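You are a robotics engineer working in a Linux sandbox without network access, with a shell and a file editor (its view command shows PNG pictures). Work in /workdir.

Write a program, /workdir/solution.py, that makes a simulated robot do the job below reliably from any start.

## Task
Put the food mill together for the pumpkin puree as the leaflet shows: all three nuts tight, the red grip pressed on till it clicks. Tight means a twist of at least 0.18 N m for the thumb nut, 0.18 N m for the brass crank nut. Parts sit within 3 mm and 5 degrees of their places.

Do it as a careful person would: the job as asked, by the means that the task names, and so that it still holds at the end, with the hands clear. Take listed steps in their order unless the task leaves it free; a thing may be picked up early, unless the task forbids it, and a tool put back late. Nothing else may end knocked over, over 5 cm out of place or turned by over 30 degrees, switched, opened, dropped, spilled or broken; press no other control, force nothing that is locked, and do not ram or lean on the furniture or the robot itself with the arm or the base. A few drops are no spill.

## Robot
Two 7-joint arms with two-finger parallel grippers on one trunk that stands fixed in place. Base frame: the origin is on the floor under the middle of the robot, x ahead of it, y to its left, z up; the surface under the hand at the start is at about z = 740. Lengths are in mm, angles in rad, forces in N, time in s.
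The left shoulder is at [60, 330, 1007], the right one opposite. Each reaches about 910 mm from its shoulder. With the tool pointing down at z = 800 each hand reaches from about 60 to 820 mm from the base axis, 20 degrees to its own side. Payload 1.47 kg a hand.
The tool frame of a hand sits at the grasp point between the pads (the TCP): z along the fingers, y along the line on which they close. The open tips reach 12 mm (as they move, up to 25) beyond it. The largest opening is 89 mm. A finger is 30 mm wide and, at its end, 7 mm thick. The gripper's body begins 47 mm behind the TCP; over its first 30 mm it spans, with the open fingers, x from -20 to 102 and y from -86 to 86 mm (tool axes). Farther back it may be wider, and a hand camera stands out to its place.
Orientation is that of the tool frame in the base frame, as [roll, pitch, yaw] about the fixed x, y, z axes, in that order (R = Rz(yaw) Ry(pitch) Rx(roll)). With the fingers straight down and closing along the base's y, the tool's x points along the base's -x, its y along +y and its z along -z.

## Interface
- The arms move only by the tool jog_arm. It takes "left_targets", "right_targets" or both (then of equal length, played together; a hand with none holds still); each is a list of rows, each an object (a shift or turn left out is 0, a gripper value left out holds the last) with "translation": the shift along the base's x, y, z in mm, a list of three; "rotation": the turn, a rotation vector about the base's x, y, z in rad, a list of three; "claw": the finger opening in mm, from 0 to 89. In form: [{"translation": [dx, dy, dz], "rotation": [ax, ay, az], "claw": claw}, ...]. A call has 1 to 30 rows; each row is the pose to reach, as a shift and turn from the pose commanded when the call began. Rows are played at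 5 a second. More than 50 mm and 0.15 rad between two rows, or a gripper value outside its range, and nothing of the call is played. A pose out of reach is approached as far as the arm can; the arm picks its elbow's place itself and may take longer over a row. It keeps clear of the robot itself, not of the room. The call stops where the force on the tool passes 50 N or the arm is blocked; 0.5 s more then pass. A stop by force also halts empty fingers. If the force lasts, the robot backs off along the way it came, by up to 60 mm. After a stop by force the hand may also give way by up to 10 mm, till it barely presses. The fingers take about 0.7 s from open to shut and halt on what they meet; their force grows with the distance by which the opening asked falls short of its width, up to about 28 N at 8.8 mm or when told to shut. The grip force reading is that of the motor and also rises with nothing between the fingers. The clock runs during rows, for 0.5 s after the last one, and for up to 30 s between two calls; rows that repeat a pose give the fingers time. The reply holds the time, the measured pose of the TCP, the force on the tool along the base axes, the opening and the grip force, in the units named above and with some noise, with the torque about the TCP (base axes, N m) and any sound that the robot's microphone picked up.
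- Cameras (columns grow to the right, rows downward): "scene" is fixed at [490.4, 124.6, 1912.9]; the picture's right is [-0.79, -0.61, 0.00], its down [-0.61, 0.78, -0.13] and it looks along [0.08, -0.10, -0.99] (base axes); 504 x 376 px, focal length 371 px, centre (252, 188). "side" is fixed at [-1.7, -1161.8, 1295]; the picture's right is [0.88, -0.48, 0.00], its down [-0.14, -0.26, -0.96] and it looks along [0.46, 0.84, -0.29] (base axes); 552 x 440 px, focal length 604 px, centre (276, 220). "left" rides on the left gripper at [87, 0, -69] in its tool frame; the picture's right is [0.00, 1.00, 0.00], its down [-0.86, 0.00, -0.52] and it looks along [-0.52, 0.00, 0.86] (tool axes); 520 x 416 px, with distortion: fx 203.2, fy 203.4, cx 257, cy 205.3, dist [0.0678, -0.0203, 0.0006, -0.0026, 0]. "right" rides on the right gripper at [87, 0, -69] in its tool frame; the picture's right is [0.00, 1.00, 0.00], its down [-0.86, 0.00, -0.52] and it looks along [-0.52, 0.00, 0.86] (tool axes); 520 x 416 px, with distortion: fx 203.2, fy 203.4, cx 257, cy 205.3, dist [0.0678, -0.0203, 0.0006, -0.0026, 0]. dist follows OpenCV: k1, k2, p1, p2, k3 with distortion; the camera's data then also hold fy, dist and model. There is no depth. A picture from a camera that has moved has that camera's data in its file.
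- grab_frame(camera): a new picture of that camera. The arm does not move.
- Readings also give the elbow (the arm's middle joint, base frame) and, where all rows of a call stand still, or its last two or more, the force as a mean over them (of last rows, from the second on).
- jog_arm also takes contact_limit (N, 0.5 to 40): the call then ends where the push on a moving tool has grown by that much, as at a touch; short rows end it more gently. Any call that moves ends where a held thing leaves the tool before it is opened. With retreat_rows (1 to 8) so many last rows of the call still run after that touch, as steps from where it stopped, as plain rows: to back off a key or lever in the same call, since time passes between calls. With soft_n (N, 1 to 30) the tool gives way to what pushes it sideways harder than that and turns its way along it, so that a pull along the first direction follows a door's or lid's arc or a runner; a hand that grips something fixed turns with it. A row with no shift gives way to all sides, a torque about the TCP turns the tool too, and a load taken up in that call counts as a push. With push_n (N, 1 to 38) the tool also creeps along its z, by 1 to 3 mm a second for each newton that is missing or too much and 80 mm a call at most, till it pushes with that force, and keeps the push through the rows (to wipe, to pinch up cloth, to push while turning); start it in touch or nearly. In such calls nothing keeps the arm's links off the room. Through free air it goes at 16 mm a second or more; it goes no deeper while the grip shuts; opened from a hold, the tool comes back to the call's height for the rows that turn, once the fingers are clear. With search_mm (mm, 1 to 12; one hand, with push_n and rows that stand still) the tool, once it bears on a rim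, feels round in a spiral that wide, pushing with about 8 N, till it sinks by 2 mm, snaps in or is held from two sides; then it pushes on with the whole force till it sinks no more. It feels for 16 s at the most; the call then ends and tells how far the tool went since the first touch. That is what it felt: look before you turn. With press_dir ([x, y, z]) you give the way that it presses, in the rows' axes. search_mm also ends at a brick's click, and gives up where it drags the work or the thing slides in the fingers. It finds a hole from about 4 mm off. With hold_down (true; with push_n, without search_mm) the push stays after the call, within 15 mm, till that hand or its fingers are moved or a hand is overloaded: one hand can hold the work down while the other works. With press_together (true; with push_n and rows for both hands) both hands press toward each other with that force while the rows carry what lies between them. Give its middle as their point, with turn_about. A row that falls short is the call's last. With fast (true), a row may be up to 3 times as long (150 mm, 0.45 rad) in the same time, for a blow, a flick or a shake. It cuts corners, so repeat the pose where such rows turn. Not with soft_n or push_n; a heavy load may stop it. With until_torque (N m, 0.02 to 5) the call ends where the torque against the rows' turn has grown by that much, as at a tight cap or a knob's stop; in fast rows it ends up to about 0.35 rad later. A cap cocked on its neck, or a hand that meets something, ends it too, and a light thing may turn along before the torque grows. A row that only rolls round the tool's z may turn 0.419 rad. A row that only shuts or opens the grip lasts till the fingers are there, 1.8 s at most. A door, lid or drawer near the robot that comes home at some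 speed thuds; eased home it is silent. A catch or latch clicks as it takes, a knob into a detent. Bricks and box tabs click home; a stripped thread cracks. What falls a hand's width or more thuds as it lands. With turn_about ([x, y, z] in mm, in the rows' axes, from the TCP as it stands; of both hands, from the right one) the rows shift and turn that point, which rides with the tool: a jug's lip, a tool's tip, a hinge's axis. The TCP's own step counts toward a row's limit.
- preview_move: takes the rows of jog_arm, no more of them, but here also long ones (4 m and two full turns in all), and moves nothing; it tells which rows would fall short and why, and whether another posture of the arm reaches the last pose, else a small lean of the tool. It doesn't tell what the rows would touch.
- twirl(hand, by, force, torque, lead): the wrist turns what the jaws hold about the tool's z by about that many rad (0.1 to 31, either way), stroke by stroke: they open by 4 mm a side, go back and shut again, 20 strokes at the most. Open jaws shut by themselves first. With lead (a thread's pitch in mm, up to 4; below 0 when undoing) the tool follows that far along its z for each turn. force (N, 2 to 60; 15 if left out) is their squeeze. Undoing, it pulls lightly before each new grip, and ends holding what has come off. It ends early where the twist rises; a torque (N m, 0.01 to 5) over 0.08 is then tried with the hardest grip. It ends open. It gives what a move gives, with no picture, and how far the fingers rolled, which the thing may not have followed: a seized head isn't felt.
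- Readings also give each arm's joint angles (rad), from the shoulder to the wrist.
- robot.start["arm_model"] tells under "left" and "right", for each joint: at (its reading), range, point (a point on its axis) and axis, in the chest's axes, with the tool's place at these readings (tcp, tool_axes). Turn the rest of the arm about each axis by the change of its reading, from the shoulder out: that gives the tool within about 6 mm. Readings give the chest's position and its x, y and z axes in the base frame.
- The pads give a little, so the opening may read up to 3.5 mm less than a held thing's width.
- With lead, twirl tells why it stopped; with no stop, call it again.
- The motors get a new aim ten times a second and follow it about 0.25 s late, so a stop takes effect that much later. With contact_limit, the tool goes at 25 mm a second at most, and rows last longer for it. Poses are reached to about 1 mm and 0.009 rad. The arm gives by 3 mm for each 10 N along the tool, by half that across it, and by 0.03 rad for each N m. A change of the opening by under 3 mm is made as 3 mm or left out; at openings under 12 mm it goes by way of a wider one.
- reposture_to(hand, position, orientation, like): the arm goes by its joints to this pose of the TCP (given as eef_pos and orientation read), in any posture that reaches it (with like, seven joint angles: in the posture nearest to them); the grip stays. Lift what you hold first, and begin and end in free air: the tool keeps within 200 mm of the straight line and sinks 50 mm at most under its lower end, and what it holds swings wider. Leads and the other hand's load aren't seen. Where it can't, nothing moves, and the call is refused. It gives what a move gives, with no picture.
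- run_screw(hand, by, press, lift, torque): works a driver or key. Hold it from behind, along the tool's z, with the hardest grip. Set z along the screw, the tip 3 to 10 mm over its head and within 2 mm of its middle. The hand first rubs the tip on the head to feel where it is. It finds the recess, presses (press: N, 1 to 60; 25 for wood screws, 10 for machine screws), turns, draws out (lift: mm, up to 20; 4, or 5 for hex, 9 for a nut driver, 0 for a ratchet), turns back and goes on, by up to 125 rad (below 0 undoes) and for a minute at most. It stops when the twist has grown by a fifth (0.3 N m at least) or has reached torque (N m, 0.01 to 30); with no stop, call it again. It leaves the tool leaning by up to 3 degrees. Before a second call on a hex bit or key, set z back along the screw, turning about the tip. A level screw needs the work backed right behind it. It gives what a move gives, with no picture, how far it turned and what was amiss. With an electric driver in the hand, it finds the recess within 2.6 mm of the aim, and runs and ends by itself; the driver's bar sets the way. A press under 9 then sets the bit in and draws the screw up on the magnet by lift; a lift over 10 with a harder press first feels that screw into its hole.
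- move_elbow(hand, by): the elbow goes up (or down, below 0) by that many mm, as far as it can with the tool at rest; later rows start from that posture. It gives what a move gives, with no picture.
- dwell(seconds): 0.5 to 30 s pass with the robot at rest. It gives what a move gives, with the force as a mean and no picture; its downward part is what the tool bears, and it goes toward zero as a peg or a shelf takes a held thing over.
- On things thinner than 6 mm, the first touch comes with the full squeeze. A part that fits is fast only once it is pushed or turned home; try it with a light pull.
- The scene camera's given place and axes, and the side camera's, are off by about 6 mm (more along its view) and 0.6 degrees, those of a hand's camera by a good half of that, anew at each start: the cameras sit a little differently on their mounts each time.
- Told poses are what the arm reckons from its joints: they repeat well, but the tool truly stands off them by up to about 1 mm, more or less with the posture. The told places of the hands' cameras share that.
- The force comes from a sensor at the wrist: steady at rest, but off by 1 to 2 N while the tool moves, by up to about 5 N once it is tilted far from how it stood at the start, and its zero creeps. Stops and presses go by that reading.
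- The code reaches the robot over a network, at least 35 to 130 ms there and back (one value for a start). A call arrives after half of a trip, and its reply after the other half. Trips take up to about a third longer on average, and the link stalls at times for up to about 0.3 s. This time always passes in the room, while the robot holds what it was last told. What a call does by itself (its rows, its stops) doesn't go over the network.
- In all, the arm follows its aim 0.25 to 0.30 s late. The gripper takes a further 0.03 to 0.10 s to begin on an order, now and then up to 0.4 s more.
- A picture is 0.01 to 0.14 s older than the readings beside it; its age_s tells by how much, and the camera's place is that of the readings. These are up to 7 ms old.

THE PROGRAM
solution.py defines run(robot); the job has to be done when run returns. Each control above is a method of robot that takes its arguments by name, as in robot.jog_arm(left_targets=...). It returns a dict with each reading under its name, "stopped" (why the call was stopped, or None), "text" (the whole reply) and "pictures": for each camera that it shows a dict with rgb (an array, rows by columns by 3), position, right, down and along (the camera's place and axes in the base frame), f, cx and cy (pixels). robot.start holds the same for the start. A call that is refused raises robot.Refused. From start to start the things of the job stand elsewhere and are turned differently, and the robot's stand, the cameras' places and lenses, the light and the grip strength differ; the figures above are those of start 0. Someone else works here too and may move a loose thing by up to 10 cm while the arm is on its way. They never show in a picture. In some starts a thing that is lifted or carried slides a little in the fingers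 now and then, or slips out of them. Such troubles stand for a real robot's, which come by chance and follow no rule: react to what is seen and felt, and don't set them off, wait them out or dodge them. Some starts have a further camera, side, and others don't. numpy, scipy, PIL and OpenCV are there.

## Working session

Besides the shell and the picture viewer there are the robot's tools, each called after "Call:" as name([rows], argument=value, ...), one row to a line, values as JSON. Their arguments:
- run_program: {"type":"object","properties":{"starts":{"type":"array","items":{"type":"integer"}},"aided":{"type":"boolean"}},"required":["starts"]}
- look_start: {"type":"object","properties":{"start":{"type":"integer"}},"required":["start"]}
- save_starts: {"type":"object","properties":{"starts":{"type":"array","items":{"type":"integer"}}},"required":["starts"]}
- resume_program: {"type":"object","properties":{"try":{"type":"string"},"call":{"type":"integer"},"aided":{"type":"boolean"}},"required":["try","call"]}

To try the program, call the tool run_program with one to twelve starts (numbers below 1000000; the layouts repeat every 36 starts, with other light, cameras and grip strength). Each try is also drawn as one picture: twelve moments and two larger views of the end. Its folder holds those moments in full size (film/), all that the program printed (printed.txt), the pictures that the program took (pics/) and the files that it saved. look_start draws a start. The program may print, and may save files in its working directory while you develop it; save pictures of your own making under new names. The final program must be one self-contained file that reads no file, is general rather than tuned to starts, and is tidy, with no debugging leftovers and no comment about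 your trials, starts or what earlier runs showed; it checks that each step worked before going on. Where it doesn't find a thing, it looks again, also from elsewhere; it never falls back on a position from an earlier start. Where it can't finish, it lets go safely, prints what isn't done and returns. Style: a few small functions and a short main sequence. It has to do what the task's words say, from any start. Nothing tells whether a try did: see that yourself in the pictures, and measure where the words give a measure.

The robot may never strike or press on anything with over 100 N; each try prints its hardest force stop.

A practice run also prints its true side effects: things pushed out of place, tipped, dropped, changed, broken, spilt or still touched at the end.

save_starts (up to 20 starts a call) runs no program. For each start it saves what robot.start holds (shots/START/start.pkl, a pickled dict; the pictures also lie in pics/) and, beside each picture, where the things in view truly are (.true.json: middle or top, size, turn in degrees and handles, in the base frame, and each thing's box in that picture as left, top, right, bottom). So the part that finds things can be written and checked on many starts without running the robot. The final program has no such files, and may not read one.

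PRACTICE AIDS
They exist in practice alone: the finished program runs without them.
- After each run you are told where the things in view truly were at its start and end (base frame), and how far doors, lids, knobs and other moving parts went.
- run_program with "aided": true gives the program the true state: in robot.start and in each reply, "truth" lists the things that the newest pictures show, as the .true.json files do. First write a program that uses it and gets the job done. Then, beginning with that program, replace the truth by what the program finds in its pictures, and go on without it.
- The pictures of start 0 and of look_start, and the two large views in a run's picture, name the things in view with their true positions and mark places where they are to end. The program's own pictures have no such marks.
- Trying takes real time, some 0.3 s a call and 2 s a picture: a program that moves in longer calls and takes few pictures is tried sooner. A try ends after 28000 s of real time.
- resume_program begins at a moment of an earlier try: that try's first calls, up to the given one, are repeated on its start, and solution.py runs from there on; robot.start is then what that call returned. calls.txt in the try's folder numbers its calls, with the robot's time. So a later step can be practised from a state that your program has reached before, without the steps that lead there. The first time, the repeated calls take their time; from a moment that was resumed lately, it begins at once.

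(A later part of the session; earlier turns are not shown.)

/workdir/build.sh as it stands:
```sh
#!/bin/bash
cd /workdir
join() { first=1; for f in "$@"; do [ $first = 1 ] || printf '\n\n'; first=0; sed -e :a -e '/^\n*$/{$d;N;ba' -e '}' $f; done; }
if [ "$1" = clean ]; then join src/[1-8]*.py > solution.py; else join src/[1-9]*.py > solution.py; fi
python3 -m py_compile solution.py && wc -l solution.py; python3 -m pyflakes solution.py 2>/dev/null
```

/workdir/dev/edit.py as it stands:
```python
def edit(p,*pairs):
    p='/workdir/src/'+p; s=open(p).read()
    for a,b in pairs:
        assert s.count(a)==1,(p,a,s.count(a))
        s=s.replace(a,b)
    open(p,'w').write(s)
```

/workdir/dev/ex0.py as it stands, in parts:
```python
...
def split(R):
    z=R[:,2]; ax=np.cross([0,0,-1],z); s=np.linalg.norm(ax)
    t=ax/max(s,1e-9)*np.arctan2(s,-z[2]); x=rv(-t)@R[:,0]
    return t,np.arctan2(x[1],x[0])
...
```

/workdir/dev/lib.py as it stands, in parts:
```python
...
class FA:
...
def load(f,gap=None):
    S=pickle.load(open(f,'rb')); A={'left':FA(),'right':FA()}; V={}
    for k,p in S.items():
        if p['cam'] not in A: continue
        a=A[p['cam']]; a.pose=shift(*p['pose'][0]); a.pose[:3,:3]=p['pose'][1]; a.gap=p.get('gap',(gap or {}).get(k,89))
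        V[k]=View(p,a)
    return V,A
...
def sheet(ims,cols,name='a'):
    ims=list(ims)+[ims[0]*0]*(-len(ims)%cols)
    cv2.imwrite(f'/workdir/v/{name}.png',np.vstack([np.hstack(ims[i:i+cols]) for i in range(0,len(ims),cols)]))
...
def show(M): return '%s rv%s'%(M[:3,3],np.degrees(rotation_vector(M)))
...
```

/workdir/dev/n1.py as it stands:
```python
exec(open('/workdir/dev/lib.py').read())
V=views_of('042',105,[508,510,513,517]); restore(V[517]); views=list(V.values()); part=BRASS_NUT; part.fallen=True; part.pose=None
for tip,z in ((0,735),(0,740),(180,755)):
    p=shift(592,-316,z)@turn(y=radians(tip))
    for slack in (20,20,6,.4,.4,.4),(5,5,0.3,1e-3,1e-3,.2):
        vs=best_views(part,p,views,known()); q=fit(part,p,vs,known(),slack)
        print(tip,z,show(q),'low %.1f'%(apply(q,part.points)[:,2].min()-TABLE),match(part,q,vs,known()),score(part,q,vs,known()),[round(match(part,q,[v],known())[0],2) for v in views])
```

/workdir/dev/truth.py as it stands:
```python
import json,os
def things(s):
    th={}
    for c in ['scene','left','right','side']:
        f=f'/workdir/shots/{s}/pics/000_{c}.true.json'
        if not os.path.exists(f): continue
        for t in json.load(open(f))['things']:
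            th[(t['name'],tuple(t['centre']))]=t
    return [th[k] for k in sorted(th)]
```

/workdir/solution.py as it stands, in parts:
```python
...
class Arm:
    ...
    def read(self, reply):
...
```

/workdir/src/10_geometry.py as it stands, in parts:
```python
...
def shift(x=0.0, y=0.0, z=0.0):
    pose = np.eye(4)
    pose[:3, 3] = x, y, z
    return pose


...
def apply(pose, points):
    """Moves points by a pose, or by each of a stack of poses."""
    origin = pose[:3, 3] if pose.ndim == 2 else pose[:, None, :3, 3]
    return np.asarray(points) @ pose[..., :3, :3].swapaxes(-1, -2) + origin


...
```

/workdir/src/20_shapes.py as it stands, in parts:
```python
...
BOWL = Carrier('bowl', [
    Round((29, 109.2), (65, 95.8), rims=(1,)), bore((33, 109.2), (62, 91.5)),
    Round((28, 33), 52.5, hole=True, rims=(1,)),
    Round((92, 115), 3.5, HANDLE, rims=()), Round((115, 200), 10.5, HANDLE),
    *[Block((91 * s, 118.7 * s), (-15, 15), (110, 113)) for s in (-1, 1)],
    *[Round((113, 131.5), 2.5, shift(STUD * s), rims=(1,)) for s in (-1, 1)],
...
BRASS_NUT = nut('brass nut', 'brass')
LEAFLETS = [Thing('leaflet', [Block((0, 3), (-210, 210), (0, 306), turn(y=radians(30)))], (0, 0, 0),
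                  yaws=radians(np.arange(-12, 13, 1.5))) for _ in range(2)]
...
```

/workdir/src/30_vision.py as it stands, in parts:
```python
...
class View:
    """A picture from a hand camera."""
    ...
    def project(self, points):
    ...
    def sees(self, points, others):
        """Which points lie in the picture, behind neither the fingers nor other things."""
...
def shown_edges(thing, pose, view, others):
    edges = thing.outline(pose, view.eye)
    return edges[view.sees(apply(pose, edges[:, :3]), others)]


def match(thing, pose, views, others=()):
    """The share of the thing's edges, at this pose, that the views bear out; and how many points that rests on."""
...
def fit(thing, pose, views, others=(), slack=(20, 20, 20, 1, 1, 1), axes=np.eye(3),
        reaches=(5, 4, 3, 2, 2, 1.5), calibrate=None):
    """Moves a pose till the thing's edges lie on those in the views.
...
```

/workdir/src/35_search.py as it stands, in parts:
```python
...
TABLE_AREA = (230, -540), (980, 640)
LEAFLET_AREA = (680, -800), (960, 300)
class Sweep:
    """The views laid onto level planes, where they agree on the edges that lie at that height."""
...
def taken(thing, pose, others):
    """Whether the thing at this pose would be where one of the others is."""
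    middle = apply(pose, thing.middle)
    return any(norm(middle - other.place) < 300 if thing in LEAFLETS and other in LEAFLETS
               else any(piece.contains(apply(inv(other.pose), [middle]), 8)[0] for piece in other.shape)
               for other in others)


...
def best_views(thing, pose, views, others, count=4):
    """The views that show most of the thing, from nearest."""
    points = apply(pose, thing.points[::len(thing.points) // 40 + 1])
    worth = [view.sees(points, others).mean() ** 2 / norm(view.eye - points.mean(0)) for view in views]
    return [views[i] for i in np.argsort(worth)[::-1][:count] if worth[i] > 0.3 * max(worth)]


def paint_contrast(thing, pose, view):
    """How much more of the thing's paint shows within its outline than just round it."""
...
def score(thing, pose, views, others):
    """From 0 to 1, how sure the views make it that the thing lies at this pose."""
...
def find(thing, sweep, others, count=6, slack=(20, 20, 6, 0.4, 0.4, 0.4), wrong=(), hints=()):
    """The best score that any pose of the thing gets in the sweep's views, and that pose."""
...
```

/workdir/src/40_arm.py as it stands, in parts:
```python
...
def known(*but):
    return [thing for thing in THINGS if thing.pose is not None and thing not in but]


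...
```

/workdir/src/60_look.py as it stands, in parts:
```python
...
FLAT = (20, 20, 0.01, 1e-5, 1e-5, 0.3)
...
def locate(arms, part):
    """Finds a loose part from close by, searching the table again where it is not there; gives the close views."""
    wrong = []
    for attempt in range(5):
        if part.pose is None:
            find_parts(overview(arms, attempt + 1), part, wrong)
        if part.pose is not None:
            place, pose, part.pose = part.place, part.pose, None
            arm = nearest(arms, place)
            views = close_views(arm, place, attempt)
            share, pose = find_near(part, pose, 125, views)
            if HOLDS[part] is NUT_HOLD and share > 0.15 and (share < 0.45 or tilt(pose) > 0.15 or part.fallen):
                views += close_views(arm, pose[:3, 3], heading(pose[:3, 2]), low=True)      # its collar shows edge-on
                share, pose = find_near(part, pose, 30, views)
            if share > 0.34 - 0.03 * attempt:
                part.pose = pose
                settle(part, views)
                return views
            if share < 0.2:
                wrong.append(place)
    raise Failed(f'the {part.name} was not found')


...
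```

View /workdir/v/a.png

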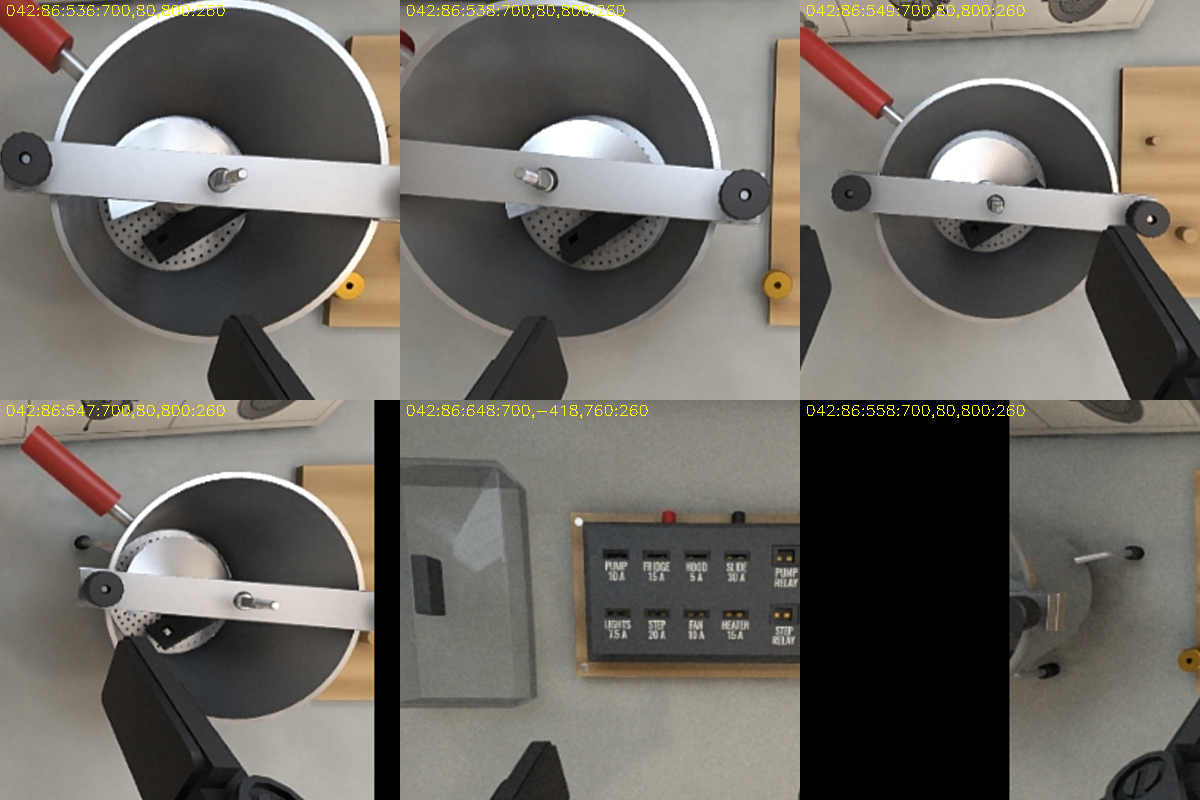

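```bash
cd /workdir; export OMP_NUM_THREADS=1; for f in runs/0[234]*/log.txt; do grep -a -B1 "= settle" $f | grep -a "= find 0.[12]\|= find 0.3[0-3]" | sed "s|^|$f |" | cut -c1-130; done | head -20
cat > /tmp/e.py <<'E'
exec(open('dev/edit.py').read())
edit('60_look.py',("share > 0.34 - 0.03 * attempt:","share > 0.34 - 0.012 * attempt:"),("            if share < 0.2:\n","            if share < 0.2 + 0.02 * attempt:\n"))
E
python /tmp/e.py; sed -i 's/-0.9 < /-0.9 < /' src/35_search.py; ./build.sh clean; wc -l solution.py; python -m pyflakes solution.py 2>/dev/null; python -c "import ast;ast.parse(open('solution.py').read())"; grep -n "open(\|pickle\|_log" solution.py; awk 'length>125' solution.py | wc -l; python dev/n1.py
```

```text
runs/032_start47/log.txt  289 t608 w920    = find 0.26 paddle [482.5 -69.2 795. ] y69.1 t12.1 ERR [4.5 2.8 1. ] (y83 t0)
runs/034_start62/log.txt  194 t422 w716    = find 0.33 paddle [249.  440.7 782.7] y-31.5 t102.2 ERR [-184.   476.7   18.7] (y-40 t
runs/034_start62/log.txt  261 t571 w961    = find 0.30 paddle [ 641.1 -511.8  777.3] y166.4 t114.9 ERR [ 208.1 -475.8   13.3] (y-4
runs/034_start62/log.txt  384 t861 w1435    = find 0.27 paddle [ 658.4 -526.1  771.5] y-174.2 t114.8 ERR [ 225.4 -490.1    7.5] (y
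runs/035_start62/log.txt  151 t356 w874    = find 0.27 paddle [613.1 345.2 765.9] y101.5 t117.6 ERR [200.1 362.2   1.9] (y-60 t97)
runs/042_start86/log.txt  648 t1107 w2133     = find 0.25 crank [ 690.5 -419.4  751.2] y165.9 t168.3
runs/042_start86/log.txt 1078 t1785 w3209     = find 0.26 crank [ 658.9 -448.1  756. ] y90.3 t83.6
runs/042_start86/log.txt 1183 t1961 w3476     = find 0.26 crank [ 682.5 -420.7  757.8] y179.8 t87.4
runs/042_start86/log.txt 1288 t2124 w3724     = find 0.25 crank [ 718.7 -419.3  751.3] y167.2 t168.8
runs/042_start86/log.txt 1424 t2330 w4074     = find 0.28 crank [ 658.8 -448.1  757.7] y89.8 t83.6
runs/042_start86/log.txt 1502 t2438 w4283     = find 0.31 crank [ 659.2 -494.4  752. ] y-95.8 t84.1
1797 solution.py
1797 solution.py
2
0 735 [ 591.84 -315.65  735.08] rv[3.81 1.78 1.53] low -5.4 (np.float64(0.5903437850657396), 247) 0.5903437850657396 [np.float64(0.6), np.float64(0.54), np.float64(0.46), np.float64(0.52)]
0 735 [ 592.24 -316.49  734.99] rv[0.   0.   0.15] low -5.0 (np.float64(0.5934257289967318), 248) 0.5934257289967318 [np.float64(0.56), np.float64(0.55), np.float64(0.46), np.float64(0.55)]
0 740 [ 591.84 -316.25  735.29] rv[1.33 1.8  1.24] low -4.9 (np.float64(0.6009316127952763), 247) 0.6009316127952763 [np.float64(0.58), np.float64(0.55), np.float64(0.45), np.float64(0.57)]
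0 740 [ 592.4  -316.47  739.7 ] rv[ 0.    0.   -0.19] low -0.3 (np.float64(0.5211212990384745), 247) 0.5211212990384745 [np.float64(0.49), np.float64(0.48), np.float64(0.43), np.float64(0.47)]
180 755 [ 592.52 -316.42  753.12] rv[   3.27 -178.8    -2.3 ] low -2.1 (np.float64(0.5595188858472415), 336) 0.6658274741582174 [np.float64(0.53), np.float64(0.52), np.float64(0.53), np.float64(0.48)]
180 755 [ 592.18 -316.37  754.58] rv[   0.01 -180.     -0.  ] low -0.4 (np.float64(0.5373807748968756), 337) 0.639483122127282 [np.float64(0.51), np.float64(0.49), np.float64(0.52), np.float64(0.45)]
```

Call:
run_program(starts=[90,94,97,101,104,107,109,113,116,150])

```text
start 90: the program ran to its end; ended at 1009 s after 642 calls; force stops 0; side effects: none; picture: runs/043_start90/film.png
truly, at the start (base frame, mm): food mill bowl middle [627.0, 65.0, 806.0], turned -90.0 degrees; sieve disc middle [500.0, 267.0, 750.0], turned -80.0 degrees; mill paddle middle [629.0, -197.0, 802.0], turned -37.0 degrees; bearing sleeve middle [374.0, 52.0, 763.0], turned 77.0 degrees; cross bar middle [584.0, 459.0, 758.0], turned 3.0 degrees; mill crank middle [578.0, 396.0, 766.0], turned -177.0 degrees; thumb nut middle [727.0, -191.0, 755.0], turned 71.0 degrees; thumb nut middle [428.0, -6.0, 747.0], turned -38.0 degrees; brass crank nut middle [507.0, -183.0, 755.0], turned 179.0 degrees; crank grip middle [613.0, 290.0, 753.0], turned -82.0 degrees; clear panel cover middle [605.0, -345.0, 768.0], turned 0.0 degrees; mill parts board middle [631.0, -195.0, 750.0], turned -96.0 degrees
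truly, at the end (base frame, mm): food mill bowl middle [625.0, 66.0, 806.0], turned -92.0 degrees; sieve disc middle [612.0, 42.0, 784.0], turned -96.0 degrees; mill paddle middle [626.0, 41.0, 830.0], turned -92.0 degrees; bearing sleeve middle [611.0, 41.0, 830.0], turned 57.0 degrees; cross bar middle [612.0, 41.0, 857.0], turned -92.0 degrees; mill crank middle [611.0, 8.0, 875.0], turned -91.0 degrees; thumb nut middle [609.0, -65.0, 867.0], turned 62.0 degrees; thumb nut middle [615.0, 146.0, 867.0], turned -60.0 degrees; brass crank nut middle [612.0, 41.0, 880.0], turned -33.0 degrees; crank grip middle [611.0, -25.0, 894.0], turned 135.0 degrees; clear panel cover middle [605.0, -345.0, 768.0], turned 0.0 degrees; ribbed rest middle [586.0, 434.0, 747.0], turned -87.0 degrees

start 94: the program ran to its end; ended at 1028 s after 635 calls; force stops 0; side effects: none; picture: runs/043_start94/film.png
truly, at the start (base frame, mm): food mill bowl middle [649.0, 60.0, 806.0], turned -88.0 degrees; sieve disc middle [468.0, 240.0, 750.0], turned -110.0 degrees; mill paddle middle [461.0, -186.0, 802.0], turned 117.0 degrees; bearing sleeve middle [728.0, -255.0, 763.0], turned -178.0 degrees; cross bar middle [681.0, 452.0, 758.0], turned -19.0 degrees; mill crank middle [621.0, 419.0, 767.0], turned -19.0 degrees; thumb nut middle [682.0, -174.0, 755.0], turned -170.0 degrees; thumb nut middle [562.0, -219.0, 755.0], turned -5.0 degrees; brass crank nut middle [880.0, -256.0, 747.0], turned -127.0 degrees; crank grip middle [635.0, 298.0, 753.0], turned -119.0 degrees; fuse holder middle [605.0, -760.0, 749.0], turned -90.0 degrees
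truly, at the end (base frame, mm): food mill bowl middle [645.0, 60.0, 806.0], turned -90.0 degrees; sieve disc middle [633.0, 36.0, 784.0], turned -125.0 degrees; mill paddle middle [648.0, 36.0, 830.0], turned -88.0 degrees; bearing sleeve middle [633.0, 35.0, 830.0], turned -157.0 degrees; cross bar middle [632.0, 35.0, 857.0], turned -90.0 degrees; mill crank middle [633.0, 3.0, 875.0], turned -89.0 degrees; thumb nut middle [632.0, 141.0, 867.0], turned 177.0 degrees; thumb nut middle [634.0, -71.0, 867.0], turned -131.0 degrees; brass crank nut middle [633.0, 35.0, 880.0], turned 96.0 degrees; crank grip middle [633.0, -30.0, 894.0], turned 154.0 degrees; clear panel cover middle [605.0, -345.0, 768.0], turned 0.0 degrees; mill parts board middle [573.0, -182.0, 750.0], turned -91.0 degrees

start 97: the program ran to its end; ended at 1099 s after 689 calls; force stops 0; side effects: none; picture: runs/043_start97/film.png
truly, at the start (base frame, mm): food mill bowl middle [677.0, -35.0, 806.0], turned -90.0 degrees; sieve disc middle [506.0, 82.0, 750.0], turned -86.0 degrees; mill paddle middle [586.0, -298.0, 802.0], turned -91.0 degrees; bearing sleeve middle [505.0, -335.0, 771.0], turned -155.0 degrees; cross bar middle [780.0, 351.0, 758.0], turned 18.0 degrees; mill crank middle [740.0, 279.0, 767.0], turned 173.0 degrees; thumb nut middle [500.0, -143.0, 747.0], turned 59.0 degrees; thumb nut middle [663.0, -224.0, 749.0], turned -14.0 degrees; brass crank nut middle [506.0, -255.0, 755.0], turned -165.0 degrees; crank grip middle [646.0, 180.0, 753.0], turned -152.0 degrees
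truly, at the end (base frame, mm): food mill bowl middle [676.0, -36.0, 806.0], turned -94.0 degrees; sieve disc middle [664.0, -60.0, 784.0], turned -91.0 degrees; mill paddle middle [678.0, -61.0, 830.0], turned -93.0 degrees; bearing sleeve middle [663.0, -60.0, 830.0], turned -39.0 degrees; cross bar middle [663.0, -61.0, 857.0], turned -94.0 degrees; mill crank middle [740.0, 279.0, 767.0], turned 173.0 degrees; thumb nut middle [666.0, 43.0, 875.0], turned 98.0 degrees; thumb nut middle [656.0, -167.0, 867.0], turned -141.0 degrees; brass crank nut middle [510.0, -253.0, 755.0], turned -165.0 degrees; crank grip middle [646.0, 180.0, 753.0], turned -152.0 degrees
Trying again: the sieve disc slipped out of the fingers.
Trying again: the fingers do not get round the first thumb nut.
Trying again: the second thumb nut is not seen on its seat.
Trying again: the second thumb nut was not found.
Not done: second thumb nut, crank, brass nut, red grip (the second thumb nut was not found).

start 101: the program ran to its end; ended at 1025 s after 655 calls; force stops 0; side effects: none; picture: runs/043_start101/film.png
truly, at the start (base frame, mm): food mill bowl middle [610.0, -95.0, 806.0], turned -88.0 degrees; sieve disc middle [546.0, 117.0, 750.0], turned -84.0 degrees; mill paddle middle [575.0, -325.0, 802.0], turned -90.0 degrees; bearing sleeve middle [506.0, -303.0, 771.0], turned -85.0 degrees; cross bar middle [625.0, 296.0, 758.0], turned 17.0 degrees; mill crank middle [730.0, 250.0, 757.0], turned 52.0 degrees; thumb nut middle [669.0, -408.0, 747.0], turned -4.0 degrees; thumb nut middle [368.0, -197.0, 747.0], turned 180.0 degrees; brass crank nut middle [811.0, -403.0, 747.0], turned -43.0 degrees; crank grip middle [443.0, -100.0, 753.0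], turned 109.0 degrees; clear panel cover middle [605.0, -495.0, 768.0], turned 0.0 degrees; mill parts board middle [615.0, -325.0, 750.0], turned -90.0 degrees
truly, at the end (base frame, mm): food mill bowl middle [606.0, -99.0, 806.0], turned -90.0 degrees; sieve disc middle [594.0, -126.0, 784.0], turned -134.0 degrees; mill paddle middle [609.0, -126.0, 830.0], turned -89.0 degrees; bearing sleeve middle [595.0, -126.0, 830.0], turned -78.0 degrees; cross bar middle [594.0, -125.0, 857.0], turned -90.0 degrees; mill crank middle [595.0, -158.0, 874.0], turned -89.0 degrees; thumb nut middle [595.0, -231.0, 867.0], turned 41.0 degrees; thumb nut middle [594.0, -19.0, 867.0], turned 149.0 degrees; brass crank nut middle [811.0, -403.0, 747.0], turned -43.0 degrees; crank grip middle [443.0, -100.0, 753.0], turned 109.0 degrees; mill parts board middle [609.0, -325.0, 750.0], turned -91.0 degrees; clear panel cover middle [605.0, -495.0, 768.0], turned 0.0 degrees
Trying again: the brass nut was not found.
Not done: brass nut, red grip (the brass nut was not found).

start 104: the program ran to its end; ended at 1222 s after 796 calls; force stops 0; side effects: none; picture: runs/043_start104/film.png
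truly, at the start (base frame, mm): food mill bowl middle [627.0, -34.0, 806.0], turned -90.0 degrees; sieve disc middle [456.0, 98.0, 750.0], turned -90.0 degrees; mill paddle middle [390.0, -296.0, 794.0], turned 175.0 degrees; bearing sleeve middle [414.0, -50.0, 763.0], turned 68.0 degrees; cross bar middle [664.0, 364.0, 758.0], turned -38.0 degrees; mill crank middle [673.0, 251.0, 757.0], turned 2.0 degrees; thumb nut middle [434.0, -372.0, 752.0], turned -170.0 degrees; thumb nut middle [825.0, -325.0, 747.0], turned -90.0 degrees; brass crank nut middle [669.0, -269.0, 749.0], turned -31.0 degrees; crank grip middle [652.0, 151.0, 753.0], turned 82.0 degrees; mill parts board middle [535.0, -282.0, 750.0], turned -81.0 degrees; clear panel cover middle [605.0, -445.0, 768.0], turned 0.0 degrees
truly, at the end (base frame, mm): food mill bowl middle [624.0, -36.0, 806.0], turned -92.0 degrees; sieve disc middle [611.0, -59.0, 784.0], turned -107.0 degrees; mill paddle middle [626.0, -60.0, 830.0], turned -94.0 degrees; bearing sleeve middle [611.0, -59.0, 830.0], turned 34.0 degrees; cross bar middle [611.0, -61.0, 857.0], turned -92.0 degrees; mill crank middle [609.0, -93.0, 875.0], turned -93.0 degrees; thumb nut middle [615.0, 45.0, 867.0], turned -70.0 degrees; thumb nut middle [607.0, -167.0, 867.0], turned -138.0 degrees; brass crank nut middle [611.0, -61.0, 881.0], turned -6.0 degrees; crank grip middle [608.0, -127.0, 893.0], turned 166.0 degrees; mill parts board middle [534.0, -282.0, 750.0], turned -81.0 degrees; clear panel cover middle [605.0, -445.0, 768.0], turned 0.0 degrees
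Trying again: the sieve disc is not where it was.
Trying again: the brass nut slipped out of the fingers.
Trying again: the red grip slipped out of the fingers.

start 107: the program ran to its end; ended at 1295 s after 826 calls; force stops 0; side effects: none; picture: runs/043_start107/film.png
truly, at the start (base frame, mm): food mill bowl middle [469.0, -3.0, 806.0], turned 7.0 degrees; sieve disc middle [607.0, 237.0, 750.0], turned -94.0 degrees; mill paddle middle [454.0, -266.0, 794.0], turned 76.0 degrees; bearing sleeve middle [406.0, -174.0, 763.0], turned -29.0 degrees; cross bar middle [563.0, 409.0, 758.0], turned -9.0 degrees; mill crank middle [462.0, 374.0, 763.0], turned -21.0 degrees; thumb nut middle [717.0, -34.0, 747.0], turned 50.0 degrees; thumb nut middle [655.0, -253.0, 755.0], turned -143.0 degrees; brass crank nut middle [822.0, -283.0, 747.0], turned -145.0 degrees; crank grip middle [692.0, 22.0, 753.0], turned -150.0 degrees
truly, at the end (base frame, mm): food mill bowl middle [468.0, -7.0, 806.0], turned 7.0 degrees; sieve disc middle [495.0, -17.0, 784.0], turned -112.0 degrees; mill paddle middle [495.0, -2.0, 830.0], turned 2.0 degrees; bearing sleeve middle [496.0, -17.0, 830.0], turned 19.0 degrees; cross bar middle [496.0, -16.0, 857.0], turned 7.0 degrees; mill crank middle [527.0, -12.0, 875.0], turned 8.0 degrees; thumb nut middle [600.0, -4.0, 867.0], turned -27.0 degrees; thumb nut middle [390.0, -28.0, 867.0], turned -173.0 degrees; brass crank nut middle [495.0, -17.0, 880.0], turned -153.0 degrees; crank grip middle [561.0, -7.0, 894.0], turned 91.0 degrees; ribbed rest middle [560.0, 385.0, 747.0], turned -98.0 degrees; clear panel cover middle [605.0, -395.0, 768.0], turned 0.0 degrees

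start 109: the program ran to its end; ended at 1345 s after 813 calls; force stops 0; side effects: none; picture: runs/043_start109/film.png
truly, at the start (base frame, mm): food mill bowl middle [677.0, -35.0, 806.0], turned -90.0 degrees; sieve disc middle [474.0, 80.0, 750.0], turned -88.0 degrees; mill paddle middle [625.0, -275.0, 802.0], turned -90.0 degrees; bearing sleeve middle [747.0, -172.0, 750.0], turned -2.0 degrees; cross bar middle [701.0, 353.0, 758.0], turned -12.0 degrees; mill crank middle [646.0, 314.0, 767.0], turned -12.0 degrees; thumb nut middle [725.0, -337.0, 755.0], turned 0.0 degrees; thumb nut middle [475.0, -218.0, 747.0], turned -103.0 degrees; brass crank nut middle [848.0, -342.0, 747.0], turned 160.0 degrees; crank grip middle [469.0, 247.0, 753.0], turned 57.0 degrees; mill parts board middle [665.0, -275.0, 750.0], turned -90.0 degrees; clear panel cover middle [655.0, -445.0, 768.0], turned 0.0 degrees
truly, at the end (base frame, mm): food mill bowl middle [674.0, -33.0, 806.0], turned -91.0 degrees; sieve disc middle [660.0, -57.0, 784.0], turned -104.0 degrees; mill paddle middle [675.0, -58.0, 830.0], turned -92.0 degrees; bearing sleeve middle [660.0, -58.0, 830.0], turned 47.0 degrees; cross bar middle [660.0, -58.0, 857.0], turned 89.0 degrees; mill crank middle [660.0, -90.0, 875.0], turned -92.0 degrees; thumb nut middle [659.0, -164.0, 867.0], turned -47.0 degrees; thumb nut middle [663.0, 48.0, 867.0], turned -134.0 degrees; brass crank nut middle [660.0, -58.0, 880.0], turned 10.0 degrees; crank grip middle [659.0, -124.0, 894.0], turned 158.0 degrees
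Trying again: the sleeve is not seen on its seat.
Trying again: the brass nut does not go onto its seat.

start 113: the program ran to its end; ended at 1254 s after 778 calls; force stops 0; side effects: none; picture: runs/043_start113/film.png
truly, at the start (base frame, mm): food mill bowl middle [677.0, 65.0, 806.0], turned -90.0 degrees; sieve disc middle [490.0, 223.0, 750.0], turned -70.0 degrees; mill paddle middle [686.0, -142.0, 802.0], turned -174.0 degrees; bearing sleeve middle [849.0, -202.0, 763.0], turned 148.0 degrees; cross bar middle [680.0, 418.0, 758.0], turned -8.0 degrees; mill crank middle [781.0, 292.0, 752.0], turned 175.0 degrees; thumb nut middle [545.0, -111.0, 750.0], turned -127.0 degrees; thumb nut middle [808.0, -277.0, 747.0], turned -11.0 degrees; brass crank nut middle [494.0, 87.0, 747.0], turned 86.0 degrees; crank grip middle [604.0, 528.0, 753.0], turned -135.0 degrees
truly, at the end (base frame, mm): food mill bowl middle [673.0, 69.0, 806.0], turned -93.0 degrees; sieve disc middle [659.0, 45.0, 784.0], turned -87.0 degrees; mill paddle middle [674.0, 45.0, 830.0], turned -93.0 degrees; bearing sleeve middle [659.0, 45.0, 830.0], turned 135.0 degrees; cross bar middle [659.0, 44.0, 857.0], turned -93.0 degrees; mill crank middle [658.0, 12.0, 875.0], turned -93.0 degrees; thumb nut middle [666.0, 150.0, 867.0], turned -169.0 degrees; thumb nut middle [655.0, -62.0, 867.0], turned 4.0 degrees; brass crank nut middle [660.0, 45.0, 881.0], turned -43.0 degrees; crank grip middle [657.0, -22.0, 893.0], turned 124.0 degrees
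Trying again: the crank slipped out of the fingers.
Trying again: the fingers missed the crank.

start 116: the program ran to its end; ended at 1317 s after 810 calls; force stops 0; side effects: none; picture: runs/043_start116/film.png
truly, at the start (base frame, mm): food mill bowl middle [627.0, -35.0, 806.0], turned -90.0 degrees; sieve disc middle [438.0, 109.0, 750.0], turned -105.0 degrees; mill paddle middle [505.0, -294.0, 802.0], turned 179.0 degrees; bearing sleeve middle [492.0, -226.0, 771.0], turned 21.0 degrees; cross bar middle [623.0, 356.0, 758.0], turned 11.0 degrees; mill crank middle [677.0, 298.0, 765.0], turned 9.0 degrees; thumb nut middle [567.0, -364.0, 747.0], turned 2.0 degrees; thumb nut middle [762.0, -320.0, 747.0], turned -53.0 degrees; brass crank nut middle [686.0, -222.0, 755.0], turned -48.0 degrees; crank grip middle [623.0, 155.0, 753.0], turned -109.0 degrees; mill parts board middle [615.0, -275.0, 750.0], turned -90.0 degrees; clear panel cover middle [605.0, -445.0, 768.0], turned 0.0 degrees
truly, at the end (base frame, mm): food mill bowl middle [626.0, -36.0, 806.0], turned -93.0 degrees; sieve disc middle [613.0, -61.0, 784.0], turned -108.0 degrees; mill paddle middle [628.0, -63.0, 830.0], turned -96.0 degrees; bearing sleeve middle [613.0, -61.0, 830.0], turned -50.0 degrees; cross bar middle [613.0, -62.0, 857.0], turned -93.0 degrees; mill crank middle [614.0, -94.0, 875.0], turned -89.0 degrees; thumb nut middle [608.0, -167.0, 867.0], turned 65.0 degrees; thumb nut middle [618.0, 45.0, 867.0], turned -51.0 degrees; brass crank nut middle [613.0, -61.0, 880.0], turned 53.0 degrees; crank grip middle [615.0, -127.0, 894.0], turned 179.0 degrees; clear panel cover middle [605.0, -445.0, 768.0], turned 0.0 degrees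; mill parts board middle [615.0, -275.0, 750.0], turned -90.0 degrees; ribbed rest middle [628.0, 336.0, 747.0], turned -81.0 degrees
Trying again: the red grip does not go onto its seat.
Trying again: the red grip does not go onto its seat.

start 150: the program ran to its end; ended at 1265 s after 839 calls; force stops 0; side effects: none; picture: runs/043_start150/film.png
truly, at the start (base frame, mm): food mill bowl middle [644.0, -46.0, 806.0], turned -91.0 degrees; sieve disc middle [423.0, 37.0, 750.0], turned -79.0 degrees; mill paddle middle [597.0, -307.0, 802.0], turned 86.0 degrees; bearing sleeve middle [490.0, -320.0, 771.0], turned -162.0 degrees; cross bar middle [615.0, 325.0, 758.0], turned 0.0 degrees; mill crank middle [688.0, 166.0, 752.0], turned -158.0 degrees; thumb nut middle [817.0, -312.0, 747.0], turned -65.0 degrees; thumb nut middle [668.0, -309.0, 755.0], turned 148.0 degrees; brass crank nut middle [485.0, -94.0, 747.0], turned -71.0 degrees; crank grip middle [650.0, 388.0, 753.0], turned 5.0 degrees; mill parts board middle [609.0, -278.0, 750.0], turned -91.0 degrees; clear panel cover middle [605.0, -445.0, 768.0], turned 0.0 degrees
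truly, at the end (base frame, mm): food mill bowl middle [640.0, -44.0, 806.0], turned -97.0 degrees; sieve disc middle [626.0, -66.0, 784.0], turned -101.0 degrees; mill paddle middle [640.0, -68.0, 830.0], turned -93.0 degrees; bearing sleeve middle [626.0, -67.0, 830.0], turned 148.0 degrees; cross bar middle [625.0, -68.0, 857.0], turned -97.0 degrees; mill crank middle [621.0, -100.0, 875.0], turned -98.0 degrees; thumb nut middle [611.0, -173.0, 867.0], turned -118.0 degrees; thumb nut middle [638.0, 37.0, 867.0], turned -173.0 degrees; brass crank nut middle [626.0, -68.0, 881.0], turned -145.0 degrees; crank grip middle [617.0, -134.0, 893.0], turned 170.0 degrees; clear panel cover middle [605.0, -445.0, 768.0], turned 0.0 degrees; mill parts board middle [609.0, -278.0, 750.0], turned -91.0 degrees; ribbed rest middle [617.0, 297.0, 747.0], turned -88.0 degrees
```

```bash
cd /workdir; ls runs/043_start101 runs/043_start101/pics | head -30; ls runs/043_start101/pics | wc -l; ls runs/043_start101/pics | tail -60 | tr '\n' ' '; cat runs/043_start101/pics/$(ls runs/043_start101/pics | grep json | head -6 | tail -1) | head -c 900; echo; ls runs/043_start97/pics | grep png | tr '\n' ' '; sed -n 1,94p src/30_vision.py
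```

```text
runs/043_start101:
calls.txt
film
film.png
pics
printed.txt
solution.py

runs/043_start101/pics:
000_left.json
000_left.png
000_right.json
000_right.png
000_scene.json
000_scene.png
000_side.json
000_side.png
005_left.json
005_left.png
010_left.json
010_left.png
012_left.json
012_left.png
014_left.json
014_left.png
020_right.json
020_right.png
023_right.json
023_right.png
025_right.json
312
620_left.json 620_left.png 622_left.json 622_left.png 628_right.json 628_right.png 630_right.json 630_right.png 632_right.json 632_right.png 634_right.json 634_right.png 639_left.json 639_left.png 641_left.json 641_left.png 643_left.json 643_left.png 645_left.json 645_left.png 650_right.json 650_right.png 653_right.json 653_right.png 655_right.json 655_right.png 657_right.json 657_right.png 662_left.json 662_left.png 664_left.json 664_left.png 666_left.json 666_left.png 668_left.json 668_left.png 673_right.json 673_right.png 675_right.json 675_right.png 677_right.json 677_right.png 679_right.json 679_right.png 684_left.json 684_left.png 686_left.json 686_left.png 688_left.json 688_left.png 691_left.json 691_left.png 697_right.json 697_right.png 699_right.json 699_right.png 701_right.json 701_right.png 703_right.json 703_right.png {"position": [710.1, 321.2, 1102.7], "right": [0.0002, -1.0, 0.0027], "down": [-0.9998, -0.0001, 0.0219], "along": [-0.0219, -0.0027, -0.9998], "f": 203.2, "cx": 257.0, "cy": 205.3, "fy": 203.4, "dist": [0.0678, -0.0203, 0.0006, -0.0026, 0], "model": "radial", "age_s": 0.027}
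000_left.png 000_right.png 000_scene.png 000_side.png 009_left.png 013_left.png 016_left.png 018_left.png 024_right.png 026_right.png 029_right.png 031_right.png 035_right.png 037_right.png 040_right.png 048_left.png 050_left.png 053_left.png 057_left.png 059_left.png 062_left.png 064_left.png 070_right.png 072_right.png 075_right.png 077_right.png 083_left.png 085_left.png 089_left.png 100_right.png 103_right.png 108_left.png 111_left.png 113_left.png 115_left.png 121_right.png 123_right.png 125_right.png 127_right.png 133_left.png 135_left.png 138_left.png 145_left.png 148_left.png 153_left.png 159_right.png 161_right.png 164_right.png 172_right.png 174_right.png 180_right.png 184_right.png 186_right.png 190_right.png 196_right.png 198_right.png 207_right.png 213_left.png 215_left.png 218_left.png 226_left.png 228_left.png 233_left.png 239_right.png 241_right.png 244_right.png 248_right.png 253_right.png 261_right.png 263_right.png 265_right.png 268_right.png 271_right.png 275_right.png 279_right.png 289_right.png 293_right.png 305_right.png 309_right.png 399_right.png 403_right.png 405_right.png 408_right.png 414_right.png 418_right.png 437_right.png 445_right.png 447_right.png 452_left.png 454_left.png 457_left.png 461_left.png 464_left.png 466_left.png 468_left.png 470_left.png 476_right.png 478_right.png 480_right.png 482_right.png 487_left.png 489_left.png 492_left.png 494_left.png 496_left.png 499_left.png 504_right.png 506_right.png 508_right.png 510_right.png 515_left.png 517_left.png 520_left.png 522_left.png 524_left.png 526_left.png 532_right.png 534_right.png 536_right.png 538_right.png 543_left.png 545_left.png 548_left.png 550_left.png 552_left.png 554_left.png 560_right.png 562_right.png 564_right.png 566_right.png 571_left.png 573_left.png 576_left.png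 580_left.png 587_right.png 590_right.png 595_left.png 597_left.png 599_left.png 601_left.png 606_right.png 608_right.png 610_right.png 612_right.png 617_left.png 620_left.png 623_left.png 625_left.png 627_left.png 629_left.png 634_right.png 636_right.png 638_right.png 640_right.png 645_left.png 647_left.png 650_left.png 653_left.png 655_left.png 657_left.png 662_right.png 664_right.png 666_right.png 668_right.png 671_right.png 673_right.png 678_left.png 680_left.png 682_left.png 684_left.png 689_right.png 691_right.png 693_right.png 696_right.png 701_left.png 703_left.png 706_left.png 710_left.png 713_left.png 715_left.png 717_left.png 719_left.png 724_right.png 726_right.png 728_right.png 730_right.png 734_right.png 736_right.png # ---------------------------------------------------------------- pictures

class View:
    """A picture from a hand camera."""

    def __init__(self, picture, arm):
        self.lens, self.arm, self.tool = picture, arm, arm.pose
        self.told = shift(*picture['position'])
        self.told[:3, :3] = Rotation.from_matrix(np.c_[picture['right'], picture['down'], picture['along']]).as_matrix()
        self.image = cv2.GaussianBlur(picture['rgb'].astype(np.float32), (0, 0), 0.7)
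        self.clear = np.zeros(self.image.shape[:2], np.uint8)
        self.clear[3:int(0.82 * len(self.clear)), 3:-3] = 1
        for block in hand_shape(arm.gap)[:6]:
            corners = self.project(apply(self.tool, block.corners)).astype(np.int32)
            cv2.fillConvexPoly(self.clear, cv2.convexHull(corners), 0)
        self.clear = cv2.erode(self.clear, np.ones((5, 5)))
        self.paints = paints(self.image, self.clear)
        self.dots = cv2.GaussianBlur(np.dstack([20 * self.paints['dotted']] * 3), (0, 0), 1)

    @property
    def camera(self):
        return self.told @ self.arm.camera_error

    @property
    def eye(self):
        return self.camera[:3, 3]

    def project(self, points):
        x, y, z = np.moveaxis(apply(inv(self.camera), points), -1, 0)
        x, y = x / np.maximum(z, 1), y / np.maximum(z, 1)
        k1, k2, p1, p2 = self.lens.get('dist', (0, 0, 0, 0))[:4]
        r = np.minimum(x * x + y * y, 3)
        radial = 1 + k1 * r + k2 * r * r
        u = x * radial + 2 * p1 * x * y + p2 * (r + 2 * x * x)
        v = y * radial + 2 * p2 * x * y + p1 * (r + 2 * y * y)
        return np.stack([u * self.lens['f'] + self.lens['cx'],
                         v * self.lens.get('fy', self.lens['f']) + self.lens['cy']], -1)

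    def blank(self, mask, thing):
        """Clears the pixels of mask that the thing covers."""
        for piece in thing.shape:
            points = apply(thing.pose, piece.edges(apply(inv(thing.pose), self.eye))[:, :3])
            points = points[unit(points - self.eye) @ self.camera[:3, 2] > 0.4]
            if len(points):
                cv2.fillConvexPoly(mask, cv2.convexHull(self.project(points).round().astype(np.int32)), 0)

    def sees(self, points, others):
        """Which points lie in the picture, behind neither the fingers nor other things."""
        seen = sample(self.clear, self.project(points)[None], cv2.INTER_NEAREST)[0] > 0
        for thing in others:
            toward = thing.place - self.eye
            near = seen & (norm(np.cross(unit(points - self.eye), toward), axis=1) < thing.radius)
            if near.any():
                back = inv(thing.pose)
                seen[near] = ~thing.hides(apply(back, points[near]), apply(back, self.eye))
        return seen


def sample(image, pixels, method=cv2.INTER_LINEAR):
    return cv2.remap(image, pixels.astype(np.float32), None, method)


def ramp(value, low, high):
    return np.clip((value - low) / (high - low), 0, 1)


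def dotted(image, clear):
    """Where small dark spots lie close together."""
    light = cv2.GaussianBlur(np.log(image.mean(2) + 15), (0, 0), 0.8)
    xx, xy, yy = (cv2.Sobel(light, -1, *order) for order in ((2, 0), (1, 1), (0, 2)))
    spots = ramp((xx + yy) / 2 - hypot((xx - yy) / 2, xy), 0.07, 0.12) * clear
    return cv2.morphologyEx(spots, cv2.MORPH_CLOSE, cv2.getStructuringElement(cv2.MORPH_ELLIPSE, (19, 19)))


def paints(image, clear):
    """How black, white, red, brass and dotted each pixel looks, from 0 to 1."""
    white = np.median(image[clear > 0], axis=0)
    r, g, b = np.moveaxis(image * white.mean() / white + 4, -1, 0)
    light = np.maximum(r, g)
    ground = cv2.morphologyEx(cv2.medianBlur(light, 5), cv2.MORPH_CLOSE, np.ones((45, 45)))
    shade = cv2.morphologyEx(cv2.medianBlur(np.minimum(light, 255).astype(np.uint8), 15), cv2.MORPH_OPEN, np.ones((35, 35)))
    grey = ramp(r / b, 1.7, 1.3)
    return {'black': ramp(light / ground, 0.65, 0.45) * grey,
            'white': ramp(light / np.maximum(shade, 1.08 * white.mean()), 1.1, 1.3) * grey,
            'red': ramp(r / g, 1.7, 2.3),
            'brass': ramp(g / b, 1.9, 2.6),
            'dotted': dotted(image, clear)}


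def edge_field(image, faint):
    """The edges as complex numbers: at twice the angle of their run, and of size a half where they are so faint."""
    level = cv2.blur(image.mean(2), (5, 5)) + 15
    square = ((np.gradient(image, axis=0) + 1j * np.gradient(image, axis=1)) ** 2).sum(2) / level ** 2
    return -square / (abs(square) + faint ** 2)
```

View /workdir/runs/043_start101/film.png

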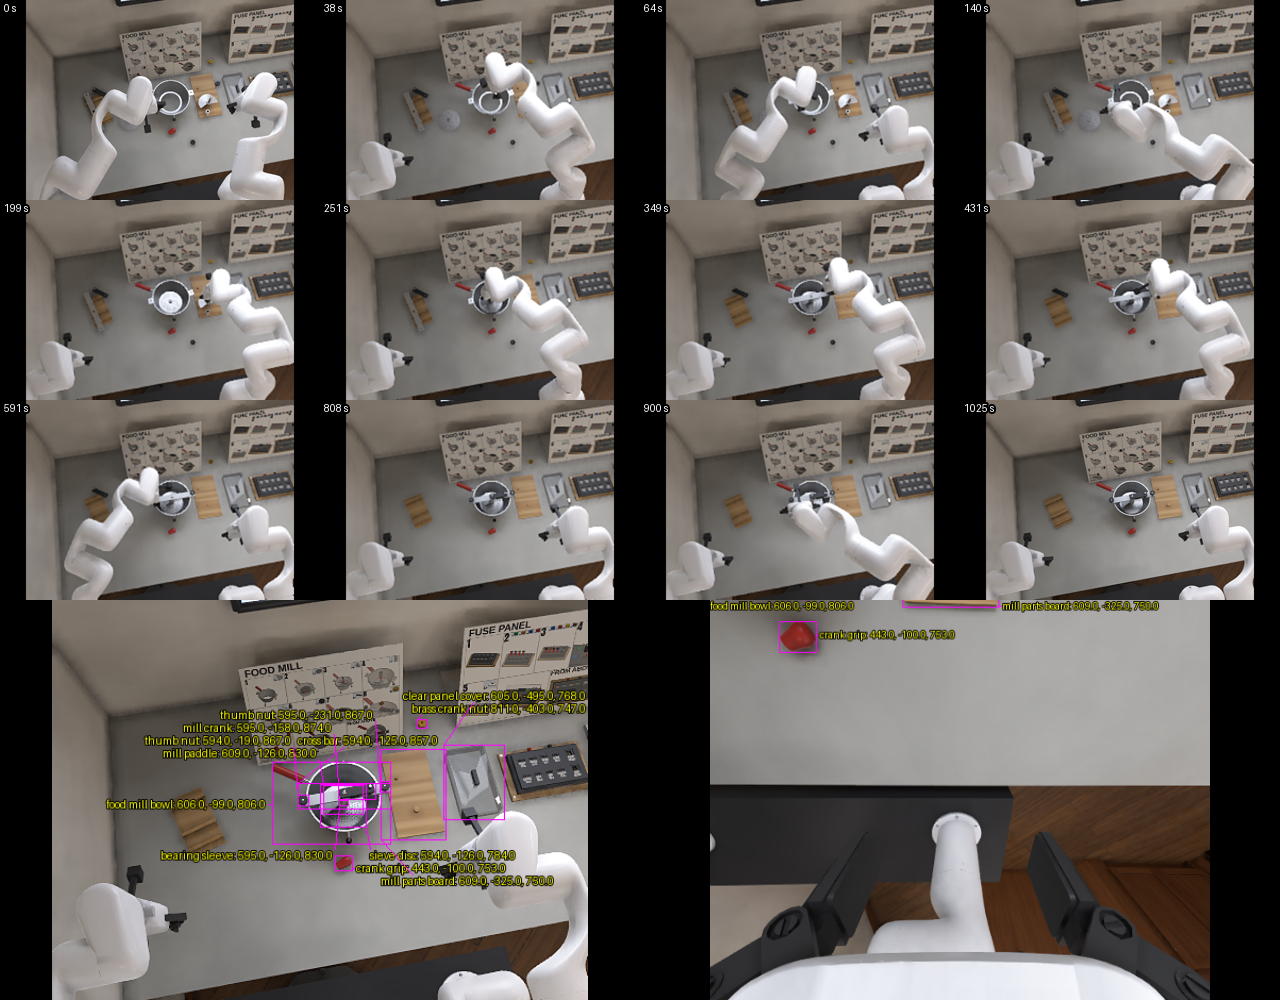

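```bash
cd /workdir; export OMP_NUM_THREADS=1
cat >> dev/lib.py <<'E'
import json
MOUNT=shift(87,0,-69); MOUNT[:3,:3]=Rotation.from_matrix(np.c_[(0,1,0),(-.856,0,-.517),(-.517,0,.856)]).as_matrix()
def pics(run,s,lo=1,hi=9999,gap=89,A=None):
    V={}; A=A or {'left':FA(),'right':FA()}
    for f in sorted(glob.glob(f'/workdir/runs/{run}_start{s}/pics/*.json'),key=lambda f:int(f.split('/')[-1].split('_')[0])):
        n,side=f.split('/')[-1][:-5].split('_'); n=int(n)
        if not lo<=n<=hi or side not in A: continue
        p=json.load(open(f)); p['rgb']=cv2.imread(f[:-4]+'png')[...,::-1].copy(); c=shift(*p['position']); c[:3,:3]=Rotation.from_matrix(np.c_[p['right'],p['down'],p['along']]).as_matrix()
        a=A[side]; a.side=side; a.pose=c@inv(MOUNT); a.gap=gap; V[n]=View(p,a); V[n].n=n
    return V,A
def offline_fixtures(run,s):
    V,A=pics(run,s,1,70); L=list(V.values()); views=L[:8]
    share,BOWL.pose=find(BOWL,Sweep(views,TABLE_AREA),[],3,FLAT)
    for arm,vs in (A['right'],L[8:11]),(A['left'],L[11:14]):
        R=[]
        for depth in range(-10,11,5):
            arm.camera_error=shift(z=depth); pose=fit(BOWL,BOWL.pose,vs,slack=FLAT,reaches=(10,8,6,5,4,3,2,2),calibrate=arm); R.append((match(BOWL,pose,vs)[0],pose,arm.camera_error))
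        share,BOWL.pose,arm.camera_error=max(R,key=lambda r:r[0])
    for leaflet in LEAFLETS:
        share,pose=find(leaflet,Sweep(views,LEAFLET_AREA,known()),known(),2,FLAT); leaflet.pose=pose if share>0.35 else None; print('leaflet %.2f'%share,show(pose))
    return views,A
def crop(v,c,size,items=(),label=''):
    u=v.project(np.array(c,float)); k=400/size; M=np.array([[k,0,200-u[0]*k],[0,k,200-u[1]*k]])
    im=cv2.warpAffine(v.lens['rgb'][...,::-1],M,(400,400),flags=cv2.INTER_CUBIC)
    for t,p in items:
        for q in v.project(apply(p,shown_edges(t,p,v,[])[:,:3]))*k+M[:,2]: cv2.circle(im,tuple(np.round(q*8).astype(int)),8,(0,255,0),-1,cv2.LINE_AA,3)
    cv2.putText(im,'%d %s'%(v.n,label),(5,15),0,.5,(0,255,255)); return im
E
cat > dev/n5.py <<'E'
exec(open('/workdir/dev/lib.py').read())
views,A=offline_fixtures('043',101)
p=shift(811,-403,740); part=BRASS_NUT
print('taken',taken(part,p,known()),[round(v.sees(apply(p,part.points),known()).mean(),2) for v in views],[round(v.sees(apply(p,part.points),[]).mean(),2) for v in views])
vs=best_views(part,p,views,known()); q=fit(part,p,vs,known(),(20,20,6,.4,.4,.4)); print(show(q),match(part,q,vs,known()),score(part,q,vs,known()),[paint_contrast(part,q,v) for v in vs])
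V,_=pics('043',101,440,560,A=A)
for n,v in V.items(): print(n,v.arm.side,v.tool[:3,3].round())
sheet([crop(views[5],(811,-403,747),300,[(l,l.pose) for l in LEAFLETS if l.pose is not None]),crop(views[5],(811,-403,747),50,[(part,q)]),crop(views[6],(811,-403,747),50,[(part,q)])],3)
E
python dev/n5.py
```

```text
leaflet 0.72 [ 765.32 -126.39  741.5 ] rv[ 0.   -0.    0.17]
leaflet 0.59 [ 781.63 -546.74  741.5 ] rv[-0.    0.   -0.21]
taken False [np.float64(0.0), np.float64(0.0), np.float64(0.0), np.float64(0.0), np.float64(0.0), np.float64(0.0), np.float64(0.0), np.float64(0.0)] [np.float64(0.0), np.float64(0.0), np.float64(0.0), np.float64(0.0), np.float64(0.0), np.float64(1.0), np.float64(1.0), np.float64(0.4)]
[ 811. -403.  740.] rv[0. 0. 0.] (np.float64(0.0), 0) 0 []
443 left [657. 333. 944.]
445 left [658. 172. 943.]
448 left [717. 227. 831.]
455 left [ 593. -128.  939.]
457 left [ 594. -127.  923.]
462 left [ 592. -127.  940.]
466 left [ 422.  271. 1000.]
468 left [ 692.  293. 1000.]
470 left [701. 122. 999.]
472 left [ 503.   42. 1000.]
478 right [ 423. -271. 1000.]
480 right [ 693. -291. 1000.]
483 right [ 703. -121. 1000.]
485 right [ 502.  -41. 1000.]
490 left [379. 267. 999.]
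492 left [650. 287. 999.]
494 left [659. 119. 999.]
496 left [ 460.   39. 1000.]
502 right [ 380. -267. 1000.]
504 right [ 651. -287. 1000.]
506 right [ 661. -118. 1000.]
508 right [ 460.  -38. 1000.]
514 left [ 392.  300. 1000.]
516 left [662. 320. 999.]
518 left [671. 149. 999.]
520 left [472.  70. 999.]
525 right [ 393. -299. 1000.]
527 right [ 662. -319. 1000.]
529 right [ 672. -148. 1000.]
531 right [ 473.  -69. 1001.]
536 left [423. 278. 999.]
538 left [694. 298. 999.]
540 left [704. 128. 999.]
542 left [ 505.   48. 1000.]
548 right [ 424. -277.  999.]
550 right [ 694. -297. 1001.]
552 right [ 705. -129. 1000.]
554 right [ 505.  -47. 1000.]
559 left [385. 263. 999.]
```

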